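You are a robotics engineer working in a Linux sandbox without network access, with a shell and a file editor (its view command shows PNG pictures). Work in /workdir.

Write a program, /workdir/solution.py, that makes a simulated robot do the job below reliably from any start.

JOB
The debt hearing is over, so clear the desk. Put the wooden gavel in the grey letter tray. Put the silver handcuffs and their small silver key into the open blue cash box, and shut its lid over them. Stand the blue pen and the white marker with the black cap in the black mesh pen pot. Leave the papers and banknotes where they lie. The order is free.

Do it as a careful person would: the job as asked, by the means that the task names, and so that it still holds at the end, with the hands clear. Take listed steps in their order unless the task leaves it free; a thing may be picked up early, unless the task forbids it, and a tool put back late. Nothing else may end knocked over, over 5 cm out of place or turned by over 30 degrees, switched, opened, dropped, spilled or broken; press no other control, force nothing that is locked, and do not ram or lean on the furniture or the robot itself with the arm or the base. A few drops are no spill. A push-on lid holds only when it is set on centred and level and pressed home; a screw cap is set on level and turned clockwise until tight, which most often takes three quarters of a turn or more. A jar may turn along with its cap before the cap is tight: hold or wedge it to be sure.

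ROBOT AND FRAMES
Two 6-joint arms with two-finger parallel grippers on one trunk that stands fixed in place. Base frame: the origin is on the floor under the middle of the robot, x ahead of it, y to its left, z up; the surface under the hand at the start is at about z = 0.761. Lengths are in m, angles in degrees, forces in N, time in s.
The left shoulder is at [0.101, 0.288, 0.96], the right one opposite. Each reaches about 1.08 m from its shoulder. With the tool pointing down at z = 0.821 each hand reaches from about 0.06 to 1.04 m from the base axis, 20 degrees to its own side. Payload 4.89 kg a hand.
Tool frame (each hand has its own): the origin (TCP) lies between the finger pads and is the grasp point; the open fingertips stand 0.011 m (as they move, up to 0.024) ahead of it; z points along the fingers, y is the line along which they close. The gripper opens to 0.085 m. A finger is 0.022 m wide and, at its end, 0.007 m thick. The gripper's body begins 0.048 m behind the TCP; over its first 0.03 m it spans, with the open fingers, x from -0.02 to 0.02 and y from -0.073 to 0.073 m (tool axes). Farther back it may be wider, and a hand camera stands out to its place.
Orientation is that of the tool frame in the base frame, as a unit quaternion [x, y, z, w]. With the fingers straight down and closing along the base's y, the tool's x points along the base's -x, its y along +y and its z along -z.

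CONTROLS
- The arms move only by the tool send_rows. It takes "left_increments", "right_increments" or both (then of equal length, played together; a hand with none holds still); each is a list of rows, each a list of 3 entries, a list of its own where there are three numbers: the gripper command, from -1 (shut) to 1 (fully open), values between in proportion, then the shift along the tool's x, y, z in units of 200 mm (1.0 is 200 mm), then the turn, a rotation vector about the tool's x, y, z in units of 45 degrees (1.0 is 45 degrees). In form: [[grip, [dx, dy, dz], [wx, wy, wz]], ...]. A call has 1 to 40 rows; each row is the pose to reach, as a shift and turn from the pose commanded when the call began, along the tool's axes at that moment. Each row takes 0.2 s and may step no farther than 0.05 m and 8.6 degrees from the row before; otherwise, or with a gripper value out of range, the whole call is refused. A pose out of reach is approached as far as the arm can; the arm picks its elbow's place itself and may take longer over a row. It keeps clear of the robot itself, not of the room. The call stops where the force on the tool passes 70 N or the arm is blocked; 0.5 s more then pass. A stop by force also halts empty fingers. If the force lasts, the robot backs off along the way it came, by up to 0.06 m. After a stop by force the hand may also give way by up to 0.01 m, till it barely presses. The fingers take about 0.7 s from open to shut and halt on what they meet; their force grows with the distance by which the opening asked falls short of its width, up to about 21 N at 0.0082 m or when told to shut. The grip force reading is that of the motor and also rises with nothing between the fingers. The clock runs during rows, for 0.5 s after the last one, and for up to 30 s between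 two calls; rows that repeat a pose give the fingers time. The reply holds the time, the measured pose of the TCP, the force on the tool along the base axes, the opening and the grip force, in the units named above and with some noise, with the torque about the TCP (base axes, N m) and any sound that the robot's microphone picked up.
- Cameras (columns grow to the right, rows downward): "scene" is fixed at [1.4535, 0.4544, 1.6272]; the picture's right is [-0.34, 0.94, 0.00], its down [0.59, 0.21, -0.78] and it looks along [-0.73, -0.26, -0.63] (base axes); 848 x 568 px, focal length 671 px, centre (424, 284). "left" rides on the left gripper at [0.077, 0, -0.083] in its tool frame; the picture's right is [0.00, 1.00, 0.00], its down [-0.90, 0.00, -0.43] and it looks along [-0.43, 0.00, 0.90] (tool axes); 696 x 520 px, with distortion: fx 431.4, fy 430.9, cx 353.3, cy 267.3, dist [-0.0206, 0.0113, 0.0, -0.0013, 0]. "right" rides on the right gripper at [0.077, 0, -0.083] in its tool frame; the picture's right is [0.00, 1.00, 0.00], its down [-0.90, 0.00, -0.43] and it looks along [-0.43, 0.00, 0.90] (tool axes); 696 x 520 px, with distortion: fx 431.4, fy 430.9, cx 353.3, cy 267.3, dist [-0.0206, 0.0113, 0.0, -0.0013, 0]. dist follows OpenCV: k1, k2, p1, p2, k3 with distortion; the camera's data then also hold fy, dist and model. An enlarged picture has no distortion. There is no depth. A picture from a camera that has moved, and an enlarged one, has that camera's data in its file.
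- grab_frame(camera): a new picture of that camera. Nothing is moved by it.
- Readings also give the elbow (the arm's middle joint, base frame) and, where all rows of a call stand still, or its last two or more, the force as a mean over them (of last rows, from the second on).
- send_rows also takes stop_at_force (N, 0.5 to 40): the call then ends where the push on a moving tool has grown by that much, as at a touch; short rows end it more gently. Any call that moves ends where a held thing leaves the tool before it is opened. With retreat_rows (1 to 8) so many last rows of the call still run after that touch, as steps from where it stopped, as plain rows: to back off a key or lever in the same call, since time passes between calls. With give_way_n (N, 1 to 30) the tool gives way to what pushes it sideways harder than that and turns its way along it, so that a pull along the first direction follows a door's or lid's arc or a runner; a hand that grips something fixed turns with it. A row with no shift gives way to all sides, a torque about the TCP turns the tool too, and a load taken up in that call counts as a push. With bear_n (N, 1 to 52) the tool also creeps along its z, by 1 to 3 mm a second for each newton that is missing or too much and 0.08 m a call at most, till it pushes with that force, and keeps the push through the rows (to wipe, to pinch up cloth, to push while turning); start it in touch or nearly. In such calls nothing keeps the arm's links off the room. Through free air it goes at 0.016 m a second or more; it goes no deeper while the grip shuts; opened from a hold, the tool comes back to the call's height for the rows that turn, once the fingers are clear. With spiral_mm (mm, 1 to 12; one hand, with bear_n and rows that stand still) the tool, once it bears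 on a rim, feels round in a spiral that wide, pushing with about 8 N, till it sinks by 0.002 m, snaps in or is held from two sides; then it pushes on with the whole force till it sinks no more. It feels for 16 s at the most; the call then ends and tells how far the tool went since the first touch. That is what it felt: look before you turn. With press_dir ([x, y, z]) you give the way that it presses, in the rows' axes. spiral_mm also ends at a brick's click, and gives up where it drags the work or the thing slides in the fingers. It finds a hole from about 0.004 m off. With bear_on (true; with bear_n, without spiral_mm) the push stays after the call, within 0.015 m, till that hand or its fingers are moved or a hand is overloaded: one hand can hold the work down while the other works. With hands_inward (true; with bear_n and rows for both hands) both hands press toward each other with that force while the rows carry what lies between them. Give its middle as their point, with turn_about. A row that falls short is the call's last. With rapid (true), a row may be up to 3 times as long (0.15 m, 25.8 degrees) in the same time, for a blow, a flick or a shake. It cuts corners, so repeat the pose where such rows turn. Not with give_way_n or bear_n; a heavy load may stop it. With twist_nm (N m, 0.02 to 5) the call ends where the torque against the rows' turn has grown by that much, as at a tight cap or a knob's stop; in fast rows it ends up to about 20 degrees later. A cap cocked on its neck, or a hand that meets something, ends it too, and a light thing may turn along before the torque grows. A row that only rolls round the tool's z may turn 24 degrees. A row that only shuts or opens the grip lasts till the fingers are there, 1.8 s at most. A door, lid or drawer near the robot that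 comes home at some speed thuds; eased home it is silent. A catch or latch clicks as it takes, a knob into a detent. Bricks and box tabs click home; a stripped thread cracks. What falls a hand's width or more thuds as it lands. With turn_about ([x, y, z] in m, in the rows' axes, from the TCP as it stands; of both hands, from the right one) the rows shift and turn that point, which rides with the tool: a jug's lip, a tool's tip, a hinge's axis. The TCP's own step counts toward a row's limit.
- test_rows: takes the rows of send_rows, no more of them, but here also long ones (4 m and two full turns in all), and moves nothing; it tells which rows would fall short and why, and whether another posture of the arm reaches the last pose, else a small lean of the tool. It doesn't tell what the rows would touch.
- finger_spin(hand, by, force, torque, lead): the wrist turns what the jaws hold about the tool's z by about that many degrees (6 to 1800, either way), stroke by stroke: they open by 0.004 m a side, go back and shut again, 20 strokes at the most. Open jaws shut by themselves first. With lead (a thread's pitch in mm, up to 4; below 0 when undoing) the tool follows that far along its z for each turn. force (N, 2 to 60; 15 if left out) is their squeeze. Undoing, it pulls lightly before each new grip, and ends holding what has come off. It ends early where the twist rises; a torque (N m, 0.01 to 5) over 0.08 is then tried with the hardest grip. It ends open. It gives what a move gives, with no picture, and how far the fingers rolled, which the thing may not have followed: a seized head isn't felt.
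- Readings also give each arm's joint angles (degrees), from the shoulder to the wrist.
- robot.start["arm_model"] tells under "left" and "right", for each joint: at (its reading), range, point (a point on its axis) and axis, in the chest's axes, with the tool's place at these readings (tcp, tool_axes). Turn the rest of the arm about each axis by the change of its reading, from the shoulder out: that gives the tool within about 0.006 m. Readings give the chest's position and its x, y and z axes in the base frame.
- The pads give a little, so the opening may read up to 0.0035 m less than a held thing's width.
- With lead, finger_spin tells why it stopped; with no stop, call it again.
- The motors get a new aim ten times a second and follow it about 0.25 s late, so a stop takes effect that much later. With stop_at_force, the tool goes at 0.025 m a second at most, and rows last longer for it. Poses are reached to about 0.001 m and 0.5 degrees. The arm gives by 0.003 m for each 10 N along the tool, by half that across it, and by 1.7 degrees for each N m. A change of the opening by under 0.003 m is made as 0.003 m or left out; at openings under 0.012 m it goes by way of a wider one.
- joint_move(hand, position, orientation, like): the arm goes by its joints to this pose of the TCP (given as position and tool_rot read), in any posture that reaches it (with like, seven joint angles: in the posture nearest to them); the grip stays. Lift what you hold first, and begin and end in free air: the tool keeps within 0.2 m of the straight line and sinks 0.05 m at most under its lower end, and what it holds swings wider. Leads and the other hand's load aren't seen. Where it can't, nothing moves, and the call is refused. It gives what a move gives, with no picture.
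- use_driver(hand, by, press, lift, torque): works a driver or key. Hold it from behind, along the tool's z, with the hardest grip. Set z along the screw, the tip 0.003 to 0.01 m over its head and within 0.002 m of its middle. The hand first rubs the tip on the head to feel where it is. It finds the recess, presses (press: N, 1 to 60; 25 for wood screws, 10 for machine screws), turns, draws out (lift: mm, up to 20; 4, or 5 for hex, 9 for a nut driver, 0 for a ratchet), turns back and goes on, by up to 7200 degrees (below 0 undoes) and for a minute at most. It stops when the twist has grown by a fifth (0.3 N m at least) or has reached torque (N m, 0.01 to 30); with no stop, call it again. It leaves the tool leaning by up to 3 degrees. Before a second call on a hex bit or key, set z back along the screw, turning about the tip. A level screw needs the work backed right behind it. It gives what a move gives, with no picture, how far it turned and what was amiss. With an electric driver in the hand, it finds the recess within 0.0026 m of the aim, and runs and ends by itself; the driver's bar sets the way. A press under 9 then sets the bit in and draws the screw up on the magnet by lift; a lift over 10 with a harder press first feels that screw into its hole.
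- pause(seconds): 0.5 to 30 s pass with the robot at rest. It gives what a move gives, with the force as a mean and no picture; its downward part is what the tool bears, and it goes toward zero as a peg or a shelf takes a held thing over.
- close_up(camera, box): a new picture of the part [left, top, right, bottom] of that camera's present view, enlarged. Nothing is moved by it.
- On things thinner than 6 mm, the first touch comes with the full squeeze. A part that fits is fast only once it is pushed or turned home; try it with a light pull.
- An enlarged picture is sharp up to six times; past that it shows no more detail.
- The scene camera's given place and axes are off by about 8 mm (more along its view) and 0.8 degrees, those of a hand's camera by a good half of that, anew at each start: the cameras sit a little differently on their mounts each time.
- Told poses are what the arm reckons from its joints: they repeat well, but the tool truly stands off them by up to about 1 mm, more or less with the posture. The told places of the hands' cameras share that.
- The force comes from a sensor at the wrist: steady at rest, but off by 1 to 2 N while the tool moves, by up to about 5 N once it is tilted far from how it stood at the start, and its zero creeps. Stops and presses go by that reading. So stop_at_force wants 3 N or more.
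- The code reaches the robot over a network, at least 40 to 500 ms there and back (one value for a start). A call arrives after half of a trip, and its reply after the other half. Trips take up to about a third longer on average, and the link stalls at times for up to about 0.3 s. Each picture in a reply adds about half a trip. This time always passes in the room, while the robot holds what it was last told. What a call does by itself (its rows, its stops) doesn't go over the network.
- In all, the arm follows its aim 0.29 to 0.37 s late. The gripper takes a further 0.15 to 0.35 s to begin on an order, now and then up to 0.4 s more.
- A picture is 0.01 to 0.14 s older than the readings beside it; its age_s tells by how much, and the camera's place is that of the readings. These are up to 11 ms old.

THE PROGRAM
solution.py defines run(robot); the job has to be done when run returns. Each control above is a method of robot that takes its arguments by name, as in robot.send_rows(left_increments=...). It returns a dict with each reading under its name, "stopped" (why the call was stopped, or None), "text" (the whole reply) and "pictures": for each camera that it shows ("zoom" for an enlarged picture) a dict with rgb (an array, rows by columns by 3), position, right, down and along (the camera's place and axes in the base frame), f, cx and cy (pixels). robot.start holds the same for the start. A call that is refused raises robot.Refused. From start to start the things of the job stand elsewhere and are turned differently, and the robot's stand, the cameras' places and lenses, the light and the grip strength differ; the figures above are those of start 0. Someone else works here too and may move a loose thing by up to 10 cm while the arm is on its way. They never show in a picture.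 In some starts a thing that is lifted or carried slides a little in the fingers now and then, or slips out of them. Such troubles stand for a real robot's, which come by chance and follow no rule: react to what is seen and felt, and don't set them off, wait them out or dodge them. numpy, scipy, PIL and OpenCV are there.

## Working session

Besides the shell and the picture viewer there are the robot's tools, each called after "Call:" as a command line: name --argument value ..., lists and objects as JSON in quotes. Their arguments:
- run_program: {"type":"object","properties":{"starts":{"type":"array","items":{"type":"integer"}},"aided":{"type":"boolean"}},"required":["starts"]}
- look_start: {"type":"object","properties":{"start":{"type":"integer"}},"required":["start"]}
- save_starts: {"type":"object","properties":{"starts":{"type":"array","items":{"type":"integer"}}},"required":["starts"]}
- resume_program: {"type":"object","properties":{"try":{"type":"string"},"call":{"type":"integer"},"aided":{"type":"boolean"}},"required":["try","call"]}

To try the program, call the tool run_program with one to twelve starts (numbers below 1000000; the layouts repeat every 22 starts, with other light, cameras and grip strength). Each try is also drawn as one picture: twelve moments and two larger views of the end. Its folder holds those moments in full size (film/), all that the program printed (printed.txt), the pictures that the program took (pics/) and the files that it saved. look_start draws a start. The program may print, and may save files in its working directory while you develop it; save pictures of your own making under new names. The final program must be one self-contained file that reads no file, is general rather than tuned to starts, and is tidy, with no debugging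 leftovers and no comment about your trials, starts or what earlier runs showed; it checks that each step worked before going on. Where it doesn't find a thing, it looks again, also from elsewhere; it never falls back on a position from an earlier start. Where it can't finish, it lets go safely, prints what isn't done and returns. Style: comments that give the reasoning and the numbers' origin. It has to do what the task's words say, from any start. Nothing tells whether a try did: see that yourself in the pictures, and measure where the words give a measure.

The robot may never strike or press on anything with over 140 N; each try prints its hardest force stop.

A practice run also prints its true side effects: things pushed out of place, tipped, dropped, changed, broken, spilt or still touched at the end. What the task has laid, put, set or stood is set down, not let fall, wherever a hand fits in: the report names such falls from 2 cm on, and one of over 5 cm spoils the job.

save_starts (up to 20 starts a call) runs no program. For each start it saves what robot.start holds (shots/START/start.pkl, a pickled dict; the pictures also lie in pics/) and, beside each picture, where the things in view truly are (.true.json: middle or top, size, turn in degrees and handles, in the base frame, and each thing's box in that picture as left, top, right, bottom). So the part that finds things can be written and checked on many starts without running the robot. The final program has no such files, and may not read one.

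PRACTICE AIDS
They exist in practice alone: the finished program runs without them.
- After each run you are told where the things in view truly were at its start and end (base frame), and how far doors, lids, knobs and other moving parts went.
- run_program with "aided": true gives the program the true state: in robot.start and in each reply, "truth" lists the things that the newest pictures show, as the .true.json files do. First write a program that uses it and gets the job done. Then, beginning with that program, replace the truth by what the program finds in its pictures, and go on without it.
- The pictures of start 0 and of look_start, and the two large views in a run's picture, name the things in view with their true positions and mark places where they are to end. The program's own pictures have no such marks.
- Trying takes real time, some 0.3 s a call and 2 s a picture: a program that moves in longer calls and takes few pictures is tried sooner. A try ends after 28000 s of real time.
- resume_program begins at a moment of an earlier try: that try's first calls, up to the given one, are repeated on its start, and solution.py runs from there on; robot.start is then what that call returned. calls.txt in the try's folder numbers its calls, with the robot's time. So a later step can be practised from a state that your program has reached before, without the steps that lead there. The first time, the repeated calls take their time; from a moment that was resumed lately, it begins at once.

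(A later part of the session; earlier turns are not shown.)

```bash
        self.in_hand = turn(Z, 180) @ grip.pose if name in PENS and grip.pose[0, 3] > 0 else grip.pose


class Job(Observer):
    ATTEMPTS = 10
    HAND_OVER = 10.0  # the cost of passing a thing to the other hand; any direct way costs less

    def __init__(self, robot):
        super().__init__(robot)
        self.mishaps = []  # tool poses at which taking or setting down failed

    def mistrust(self, poses):
        """For each pose a cost that steers the next attempt away from those that failed."""
        poses = np.reshape(poses, (-1, 4, 4))
        return sum((np.linalg.norm(poses[:, :3, 3] - mishap[:3, 3], axis=1) < 0.025)
                   * (0.5 + (np.abs(poses - mishap).max((1, 2)) < 0.1)) for mishap in self.mishaps)

    # Planning ---------------------------------------------------------------

    def way_costs(self, hold, ways):
        """How hard each way of setting down is; `ways` holds the thing's poses along each."""
        gaps = self.room.gap(moved_balls(ways.reshape(-1, 4, 4), hold.handling.load), (hold.name, HOMES[hold.name]))
        costs = self.strain(hold.hand, ways @ hold.in_hand, hold.grip.opening, skip=(hold.name,))
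        costs = (costs + 3 * ramp(gaps, 0.008, -0.005)).reshape(len(ways), -1)
        return (costs.max(1) + costs.mean(1) + self.mistrust(ways[:, -1] @ hold.in_hand)
                + 3 * np.linalg.norm((ways[:, 0] - hold.match.pose)[:, :2, 3], axis=1))

    def best_berth(self, hold):
        """The cost and the thing's poses of the easiest way into its container."""
        berths = hold.handling.berths
        ways = self.place(HOMES[hold.name]) @ np.array([berth.way for berth in berths])
        costs = self.way_costs(hold, ways) + [berth.cost for berth in berths]
        return costs.min(), ways[costs.argmin()]

    def best_lift(self, hold):
        """The cost and the tool poses of lifting a thing off the desk. To follow the chain's
        arc at the end of its reach, the hand may turn about the eye of the cuff that it holds."""
        others = [match for match in self.matches[hold.name] if match is not hold.match]
        if not others:
            return 0, [shift(z=0.19 if hold.name == "handcuffs" else HOVER) @ hold.tool]
        eye = carry(hold.match.pose, CUFFS[hold.match.form].eye * X)
        points = carry(others[0].pose, chain_arc(CUFFS[others[0].form]))
        options = []
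        for spin in (0, -40, 40, -80, 80, -120, 120):
            path = [shift(*point) @ turn(Z, spin * min(1, step / 3)) @ shift(*-eye) @ hold.tool
                    for step, point in enumerate([*points, points[-1] + 0.03 * Z])]
            strain = self.strain(hold.hand, path, 0)
            options.append((np.minimum(strain, 6).mean() + abs(spin) / 200, [shift(z=0.012) @ hold.tool, *path]))
        return min(options, key=lambda option: option[0])

    def holds(self, name, matches, hands=SIDE):
        """Each possible hold with its cost, which counts both ends of the trip."""
        for hand in self.each_hand(hands):
            for match in matches:
                for grip in HANDLING[name][match.form].grips:
                    hold = Hold(name, hand, match, grip)
                    cost = np.max(self.mistrust(hold.tool) + self.strain(
                        hand, [hold.tool, shift(z=HOVER) @ hold.tool], grip.opening, skip=(name,)))
                    if np.isfinite(cost):
                        cost += min(self.best_berth(hold)[0], self.HAND_OVER)
                        yield cost + grip.cost + 3 * ramp(match.score, 1.1, 0.85), hold

    # Taking -----------------------------------------------------------------

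    def check_held(self, hold):
        if self.opening < 0.001 or abs(self.opening - hold.grip.width) > 0.007:
            raise Setback(f"the fingers stand {self.opening:.4f} m apart, so they do not hold it properly")

    def take(self, hold):
        name, grip = hold.name, hold.grip
        self.use(hold.hand)
        self.open_to(grip.opening)
        self.go(shift(z=HOVER) @ hold.tool, skip=(name,))
        # The hand's own shadow can hide the thing, so a second try at the same spot goes by feel.
        first_try = not np.any(self.mistrust(hold.tool))
        self.mishaps.append(hold.tool)
        if self.containers_moved() or first_try and score_at(name, hold.match, [self.snap(self.hand)]) < 0.55:
            raise Setback("things are no longer where they were seen")
        self.move([shift(z=HOVER - 0.01) @ hold.tool])
        if name == "gavel":
            if self.feel([hold.tool]):
                raise Setback("the fingers met something beside the handle")
        else:
            if self.feel([shift(z=0.005) @ hold.tool]) or not self.feel([shift(z=-0.01) @ hold.tool], speed=0.008):
                raise Setback("the fingers did not come down on the desk beside it")
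            # The fingertips advance as they shut; the key is too thin for any more room under them.
            self.rise(tip_reach(grip.width) - tip_reach(grip.opening) + (0 if name == "key" else 0.0005))
        if grip.width > 0.012:  # met at speed, a light thing squirts out from under the pads
            self.open_to(grip.width + 0.002)
            self.open_to(grip.width - 0.0011)
        self.open_to(0)
        self.check_held(hold)
        self.load = moved_balls(inverse(grip.pose)[None], hold.handling.load)[0]
        self.room.blocks.pop(name, None)
        self.move([within_reach(self.hand, pose) for pose in self.best_lift(hold)[1]])
        self.check_held(hold)
        self.mishaps.pop()

    def draw_clear(self, name):
        """Slide a thing that lies too near a wall for the open hand out under one fingertip."""
        match = self.matches[name][0]
        handling, options = HANDLING[name][match.form], []
        if self.room.gap(moved_balls(match.pose[None], handling.load), (name,)) > 0.06:
            raise Setback("neither hand can reach it")
        for hand in self.each_hand():
            for end, way, pitch, flip in itertools.product((0, -1), range(0, 360, 30), (25, 40), FLIPS):
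                spot = carry(match.pose @ handling.grips[end].pose, tip_reach(0) * Z)
                tool, pull = shift(*spot) @ turn(Z, way) @ pinch(0, pitch, flip, 0), shift(*carry(turn(Z, way), 0.05 * X))
                room = self.room.gap(moved_balls((pull @ match.pose)[None], handling.load), (name,))[0]
                path = [shift(z=HOVER) @ tool, tool, pull @ tool]
                cost = np.max(self.strain(hand, path, 0, skip=(name,)) + self.mistrust(tool))
                options.append((cost + 6 * ramp(room, 0.06, 0), hand, tool, pull))
        _, hand, tool, pull = cheapest(options, "neither hand can get at it")
        self.use(hand)
        self.open_to(0)
        self.go(shift(z=HOVER) @ tool, skip=(name,))
        self.mishaps.append(tool)
        if self.feel([shift(z=-0.012) @ tool], speed=0.012):
            self.move([pull @ self.tool], speed=0.02, bear_n=self.TOUCH, press_dir=(-self.tool[2, :3]).tolist())
            self.note(name, match._replace(pose=pull @ match.pose))
        self.rise(HOVER)

    # Setting down -----------------------------------------------------------

    def set_down(self, hold, way):
        """Lower the thing along its way, from the first pose on, until it rests; then let go."""
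        poses = way @ hold.in_hand
        self.check_held(hold)
        # The handcuffs take their own 2.4 N off the hand as they land; the pot is easily tipped.
        force = self.TOUCH + (2 if hold.name == "handcuffs" else -1)
        if not self.feel([*poses[1:-1], shift(z=0.008) @ poses[-1]], force):
            self.feel([shift(z=-0.015) @ poses[-1]], self.TOUCH - 1, speed=0.008)
        if self.tool[2, 3] - poses[-1, 2, 3] > 0.018:  # let go from there, it would fall
            self.mishaps.append(poses[-1])
            self.rise(max(poses[0, 2, 3] - self.tool[2, 3], 0.02))
            raise Setback("it met something on the way down")
        self.open_to(self.opening + 0.014)
        self.load = None
        self.note(hold.name, hold.match._replace(pose=way[-1]))
        back = self.tool @ shift(z=-0.025)
        self.move([back, within_reach(self.hand, shift(z=0.045) @ back)])

    def put(self, hold):
        """Bring the held thing into its container; tells whether this hand can reach that."""
        spare = {"lid", *CONTAINERS} - {HOMES[hold.name]} | {"cash box"}
        for _ in range(3):
            cost, way = self.best_berth(hold)
            if not np.isfinite(cost):
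                return False
            try:
                self.go(way[0] @ hold.in_hand, spare=spare)
                if not self.containers_moved():
                    self.set_down(hold, way)
                    return True
            except Setback:
                if self.load is None or self.opening < 0.001:
                    raise
                self.mishaps.append(way[-1] @ hold.in_hand)
        return False

    def lay_aside(self, hold):
        """Set the held thing down on bare wood, if possible where the other hand can go on with it."""
        spots = np.array([shift(x, y, self.room.desk) @ turn(Z, yaw) for x in np.arange(0.35, 0.86, 0.04)
                          for y in np.arange(-0.24, 0.25, 0.04) for yaw in range(0, 360, 30)])
        ways = spots[:, None] @ np.array(hold.handling.laying)
        footprints = np.hstack([moved_balls(ways[:, end], hold.handling.load) for end in (0, -1)])
        footprints[..., 2] = self.room.desk
        costs = (self.way_costs(hold, ways[:, [0, -1]]) + 10 * self.untidiness(footprints[..., :2]).max(1)
                 + 9 * ramp(self.room.gap(footprints), 0.07, 0.02))
        options = []
        for i in np.argsort(costs)[:200:5]:
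            onward = self.holds(hold.name, [hold.match._replace(pose=spots[i])], [OTHER[self.hand]])
            options.append((costs[i] + min((cost for cost, _ in onward), default=2 * self.HAND_OVER), ways[i]))
        way = cheapest(options, "there is no bare spot to lay it on")[1]
        self.go(way[0] @ hold.in_hand)
        self.set_down(hold, way)

    def clear_away(self, name):
        """Tells whether the thing is in its container; if it is not, brings it a step nearer."""
        if self.is_home(name):
            return True
        holds = [(cost + self.best_lift(hold)[0], hold) for cost, hold in self.holds(name, self.matches[name])]
        if not holds:
            self.draw_clear(name)
            return False
        hold = cheapest(holds, "neither hand can take it")[1]
        try:
            self.take(hold)
            if not self.put(hold):
                self.lay_aside(hold)
        finally:
            if self.load is not None:  # the search for a thing that slipped out begins under the hand
                self.matches[name] = [hold.match._replace(pose=shift(*self.tool[:2, 3], self.room.desk))]
        return False

    # The lid ----------------------------------------------------------------

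    def swing_lid(self):
        options = []
        for hand in self.each_hand():
            for along, tilt, slant, flip in itertools.product((-0.09, -0.04, 0.04, 0.09), (55, 45, 35),
                                                              (0, -20, 20, -40, 40), FLIPS):
                path = lid_path(self.place("cash box"), along, tilt, slant, flip)
                cost = np.max(self.strain(hand, path, LID_GAP, skip=("cash box", "lid")) + self.mistrust(path[1]))
                options.append((cost + abs(along) * 5 + (55 - tilt) / 20 + abs(slant) / 40, hand, path))
        _, hand, path = cheapest(options, "neither hand can follow it")
        self.mishaps.append(path[1])
        self.use(hand)
        self.open_to(LID_GAP)
        self.go(path[0])
        if self.containers_moved() or self.feel(path[1:2]):
            raise Setback("its edge is not where it was seen")
        self.move(path[2:-1], speed=0.06)
        self.move(path[-1:], speed=0.015)
        self.rise(0.07)

    def shut_lid(self):
        """Swing the lid down if it stands open, then feel whether it lies at its shut height."""
        clicks = self.arms.clicks
        if self.sight("cash box", self.middle("cash box")):
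            self.swing_lid()
        box = self.place("cash box")
        self.scene_errors.pop("cash box", None)
        self.room.blocks["lid"] += blocks_of("shut lid", box)["lid"]
        self.open_to(0)
        # Just behind the catch, and clear of the carrying handle.
        poses = np.array([box @ shift(0, -0.062, BOX_TOP) @ turn(Z, yaw) @ pinch(0, pitch, flip, 0)
                          for yaw in range(0, 360, 30) for pitch in (0, 20) for flip in FLIPS])
        costs = self.strain(self.hand, shift(z=0.03) @ poses, 0) + self.effort(poses) + lean_of(poses) / 40
        top = poses[np.argmin(costs)]
        self.go(shift(z=0.03) @ top)
        if not self.feel([shift(z=-0.01) @ top], speed=0.012) or self.tool[2, 3] - top[2, 3] > 0.012:
            raise Setback("it does not lie on the rim")
        # A catch takes up to 40 N; one that has clicked already is only tried lightly.
        self.feel([shift(z=-0.02) @ top], 10 if self.arms.clicks > clicks else 40, speed=0.006)
        height = self.tool[2, 3] - top[2, 3]
        self.rise(0.05)
        if height > 0.003:
            raise Setback(f"it stays {height:.3f} m open")
        self.room.blocks.update(blocks_of("shut lid", box))
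        return True

    # Keeping at it ----------------------------------------------------------

    def let_go(self):
        """Free the hand after a setback. What it still holds is first lowered until it rests."""
        if self.load is not None and self.opening > 0.001:
            with contextlib.suppress(Setback):
                self.feel([shift(z=self.room.desk - self.tool[2, 3]) @ self.tool], self.TOUCH + 2)
        self.load = None
        if self.arms.asked[self.hand] == 0 and self.opening > 0.001:
            self.open_to(self.opening + 0.014)
        if self.tool[2, 3] < self.room.desk + 0.25:
            self.rise(0.06)

    def persist(self, subject, step, *arguments):
        """Repeat a step until it tells that it is done."""
        for _ in range(self.ATTEMPTS):
            try:
                if step(*arguments):
                    return True
            except (Setback, self.robot.Refused) as setback:
                print(f"{subject}: {setback}")
                with contextlib.suppress(Setback, self.robot.Refused):
                    self.let_go()
        return False

    def work(self):
        """Gives what is left undone. The gavel goes first, which makes room round the handcuffs,
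        and the pens last, because in the pot they stand in the arms' way."""
        if not self.persist("survey", self.get_bearings):
            return ["nothing was moved, because the desk could not be made out"]
        undone = {}
        for name in ("gavel", "key", "handcuffs", "lid", "pen", "marker"):
            if name != "lid":
                if not self.persist(name, self.clear_away, name):
                    undone[name] = f"the {name} could not be seen in the {HOMES[name]}"
            elif "key" in undone or "handcuffs" in undone or not self.persist(name, self.shut_lid):
                undone[name] = "the cash box is not shut"
        for hand in (self.hand, OTHER[self.hand]):
            with contextlib.suppress(Setback):
                self.park(hand)
        return list(undone.values())


def run(robot):
    undone = Job(robot).work()
    print("Not done: " + "; ".join(undone) if undone else "The desk is cleared.")
E
python - <<'E'
s=open('/workdir/dev/p1_arm.py').read().replace("import collections\n","import collections\nimport contextlib\n"); open('/workdir/dev/p1_arm.py','w').write(s)
s=open('/workdir/dev/p2b_find.py').read().replace('''def with_other_cuff''','''def score_at(name, match, views):
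    """How well other views bear a match out."""
    x, y, level = match.pose[:3, 3]
    return SHAPES[name][match.form].refine(views, level, np.array([x, y, heading(match.pose[:, 0])]))[1]


def with_other_cuff'''); open('/workdir/dev/p2b_find.py','w').write(s)
s=open('/workdir/dev/p3b_job.py').read().replace('''match.pose @ inverse(self.place(name))
''','''match.pose @ inverse(self.place(name))
        return True
'''); open('/workdir/dev/p3b_job.py','w').write(s)
s=open('/workdir/dev/lib.py').read().replace("'p3_job'","'p3a_handling','p3b_job'").replace("    return P@shift(.072,-.039)@turn(Z,-8) if n=='handcuffs' else P","    return P\ndef true_matches(P,n):\n    return [Match(P@shift(.099,.021)@turn(Z,-79.4),1.2,0),Match(P@shift(-.011,.006)@turn(Z,-36.1),1.2,2)] if n=='handcuffs' else [Match(P,1.2,0)]"); open('/workdir/dev/lib.py','w').write(s)
s=open('/workdir/dev/t_dry.py').read()
s=s[:s.index('class Dry')]+'''class Dry(Job):
    def snap(s,c): v=V(); v.pose=s.tool@CAMERA; return v
    def feel(s,path,force=4,speed=.024):
        s.move(path if speed>.02 else [shift(z=.01)@path[-1]]); return speed<.02
    def check_held(s,h): s.arms.readings[s.hand+'_gripper_width']=h.grip.width
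    def sight(s,n,p):
        for i in range(2): s.look(n,np.r_[p[:2],.761],SHAPES[n][0].view_distance)
        return True
    def is_home(s,n):
        if n in PENS:
            s.locate('pen pot')
            if s.place(n)[2,3]>.8: return True
        s.locate(n); return s.container_at(s.middle(n))==HOMES[n]
    def containers_moved(s): return False
    def untidiness(s,p): return (p[...,0]>.74)*1.
    def take(s,h):
        s.out.append(h.name[0]+h.hand[0])
        if h.name=='handcuffs': P=s.best_lift(h)[1]; s.out[-1]+='(f%d p%.0f pull%.0f)'%(h.match.form,lean_of(h.tool),max(apart(p,within_reach(h.hand,p))[0] for p in P)*1000)
        super().take(h)
    def lay_aside(s,h): s.out.append('>'); super().lay_aside(h)
import lib; lib.score_at=lambda *a:1
def one(s):
    rng=np.random.default_rng(seed*100+s)
    j=Dry(Fake(pickle.load(open(f'/workdir/shots/{s}/start.pkl','rb')))); T=truth(s); out=j.out=[]; t=time.time()
    if s+22<40: T={**truth(s+22),**T}
    j.survey()
    for n in SHAPES:
        while True:
            P=shift(*(unit(rng.normal(size=2))*amp*(1 if n in HOMES else .3)))@true_pose(T,n,.761)@turn(Z,rng.uniform(-1,1)*amp*250)
            if n not in HOMES or not amp or (j.room.gap(moved_balls(P[None],HANDLING[n][0].load))[0]>.002 and P[0,3]>.23): break
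        j.note(n,*true_matches(P,n))
    for n in ('gavel','key','handcuffs','lid','pen','marker'):
        try:
            if n=='lid': j.shut_lid(); out.append('L'+j.hand[0]); continue
            for i in range(4):
                m=len(j.mishaps)
                if j.clear_away(n): break
                if len(j.mishaps)>m: out.append('!')
        except Setback as e:
            out.append('[%s %s: %s]'%(n,'/'.join(f.name for f in traceback.extract_tb(e.__traceback__)[2:]),str(e)[:22])); j.load=None; j.rise(.1)
    return '%d %s %ds %ds'%(s,' '.join(out),j.robot.rows//5,round(time.time()-t))
if __name__=='__main__':
    amp=float(sys.argv[1]); seed=int(sys.argv[2])
    from multiprocessing import Pool
    with Pool(2) as p: print('\\n'.join(p.map(one,list(map(int,sys.argv[3:] or range(22))),1)))
'''
open('/workdir/dev/t_dry.py','w').write(s)
E
rm p3_job.py; export OMP_NUM_THREADS=1 OPENBLAS_NUM_THREADS=1; python t_dry.py 0 0
```

```text
0 gl kr hl(f2 p12 pull0) Ll pr mr 361s 11s
1 gl > gr kl hl(f2 p12 pull0) Ll pr mr 389s 23s
2 gl kr hl(f2 p12 pull0) Ll pr ml 363s 11s
3 gr kr hl(f2 p12 pull80) Ll pr mr 359s 11s
4 gl kl hl(f2 p0 pull0) Ll pr mr 356s 13s
5 gl kr hl(f2 p12 pull0) Ll pr ml 359s 14s
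6 gl kl hl(f2 p0 pull0) Ll pr mr 381s 14s
7 gr kl hl(f2 p12 pull110) Ll pr mr 373s 11s
8 gr kr hr(f2 p0 pull0) Ll pr mr 363s 10s
9 gr kr hr(f2 p0 pull0) Lr pr mr 321s 12s
10 gr kl hl(f2 p0 pull60) Ll pr mr 362s 13s
11 gr kr hl(f2 p24 pull0) Ll pr ml 364s 11s
12 gr kr hl(f0 p24 pull0) Ll pr mr 348s 10s
13 gl kl hl(f0 p24 pull0) Ll pr ml 371s 12s
14 gr kr hl(f2 p12 pull70) Ll pr mr 357s 14s
15 gr kr hr(f2 p12 pull0) Ll pr mr 329s 11s
16 gr kr hr(f2 p0 pull0) Ll pr mr 359s 11s
17 gr kl hl(f2 p0 pull60) Ll pr mr 356s 12s
18 gr kl hl(f2 p12 pull70) Ll pr mr 361s 12s
19 gl kr hl(f2 p12 pull0) Ll pr mr 348s 11s
20 gr kr > kl hl(f2 p12 pull0) Ll pr mr 393s 19s
21 gl kl hl(f2 p12 pull0) Ll pr ml 374s 14s
```

```bash
cd /workdir/dev && ls -la && wc -l p*.py
```

```text
total 9928
drwxr-xr-x 3 agent agent    4096 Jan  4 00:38 .
drwxr-xr-x 7 agent agent    4096 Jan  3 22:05 ..
-rw-r--r-- 1 agent agent 1468203 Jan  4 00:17 cuffs_ortho.png
-rw-r--r-- 1 agent agent    4416 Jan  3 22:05 explore1.py
-rw-r--r-- 1 agent agent    1432 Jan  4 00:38 lib.py
-rw-r--r-- 1 agent agent 2441835 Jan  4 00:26 m1.png
-rw-r--r-- 1 agent agent 1916946 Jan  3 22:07 m2.png
-rw-r--r-- 1 agent agent 4108370 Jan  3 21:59 m3.png
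-rw-r--r-- 1 agent agent     816 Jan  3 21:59 mont.py
drwxr-xr-x 2 agent agent    4096 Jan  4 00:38 old
-rw-r--r-- 1 agent agent   17738 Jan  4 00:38 p1_arm.py
-rw-r--r-- 1 agent agent    9300 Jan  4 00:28 p2a_view.py
-rw-r--r-- 1 agent agent   18195 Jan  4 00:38 p2b_find.py
-rw-r--r-- 1 agent agent    9742 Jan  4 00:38 p3a_handling.py
-rw-r--r-- 1 agent agent   29315 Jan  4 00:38 p3b_job.py
-rw-r--r-- 1 agent agent     417 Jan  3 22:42 show.py
-rw-r--r-- 1 agent agent     471 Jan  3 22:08 showlog.py
-rw-r--r-- 1 agent agent     788 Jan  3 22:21 t_cal.py
-rw-r--r-- 1 agent agent     704 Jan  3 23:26 t_dbg.py
-rw-r--r-- 1 agent agent    3315 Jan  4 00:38 t_dry.py
-rw-r--r-- 1 agent agent    2047 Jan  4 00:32 t_find.py
-rw-r--r-- 1 agent agent    1491 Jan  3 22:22 t_ortho.py
-rw-r--r-- 1 agent agent    1008 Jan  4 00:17 t_patch.py
-rw-r--r-- 1 agent agent    1259 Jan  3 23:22 t_plan.py
-rw-r--r-- 1 agent agent     687 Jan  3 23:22 t_why.py
-rw-r--r-- 1 agent agent     507 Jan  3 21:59 table.py
-rwxr-xr-x 1 agent agent     335 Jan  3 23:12 tr.sh
-rw-r--r-- 1 agent agent    1282 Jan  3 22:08 x2.py
-rw-r--r-- 1 agent agent    3637 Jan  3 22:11 x3.py
-rw-r--r-- 1 agent agent     654 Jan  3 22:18 x4.py
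-rw-r--r-- 1 agent agent    1616 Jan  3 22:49 x5.py
-rw-r--r-- 1 agent agent     935 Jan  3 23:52 x6.py
-rw-r--r-- 1 agent agent    1874 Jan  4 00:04 x7.py
-rw-r--r-- 1 agent agent    1710 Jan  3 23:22 x_aided.py
-rw-r--r-- 1 agent agent    1986 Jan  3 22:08 x_common.py
-rw-r--r-- 1 agent agent    2500 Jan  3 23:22 x_spy.py
  375 p1_arm.py
  168 p2a_view.py
  337 p2b_find.py
  165 p3a_handling.py
  573 p3b_job.py
 1618 total
```

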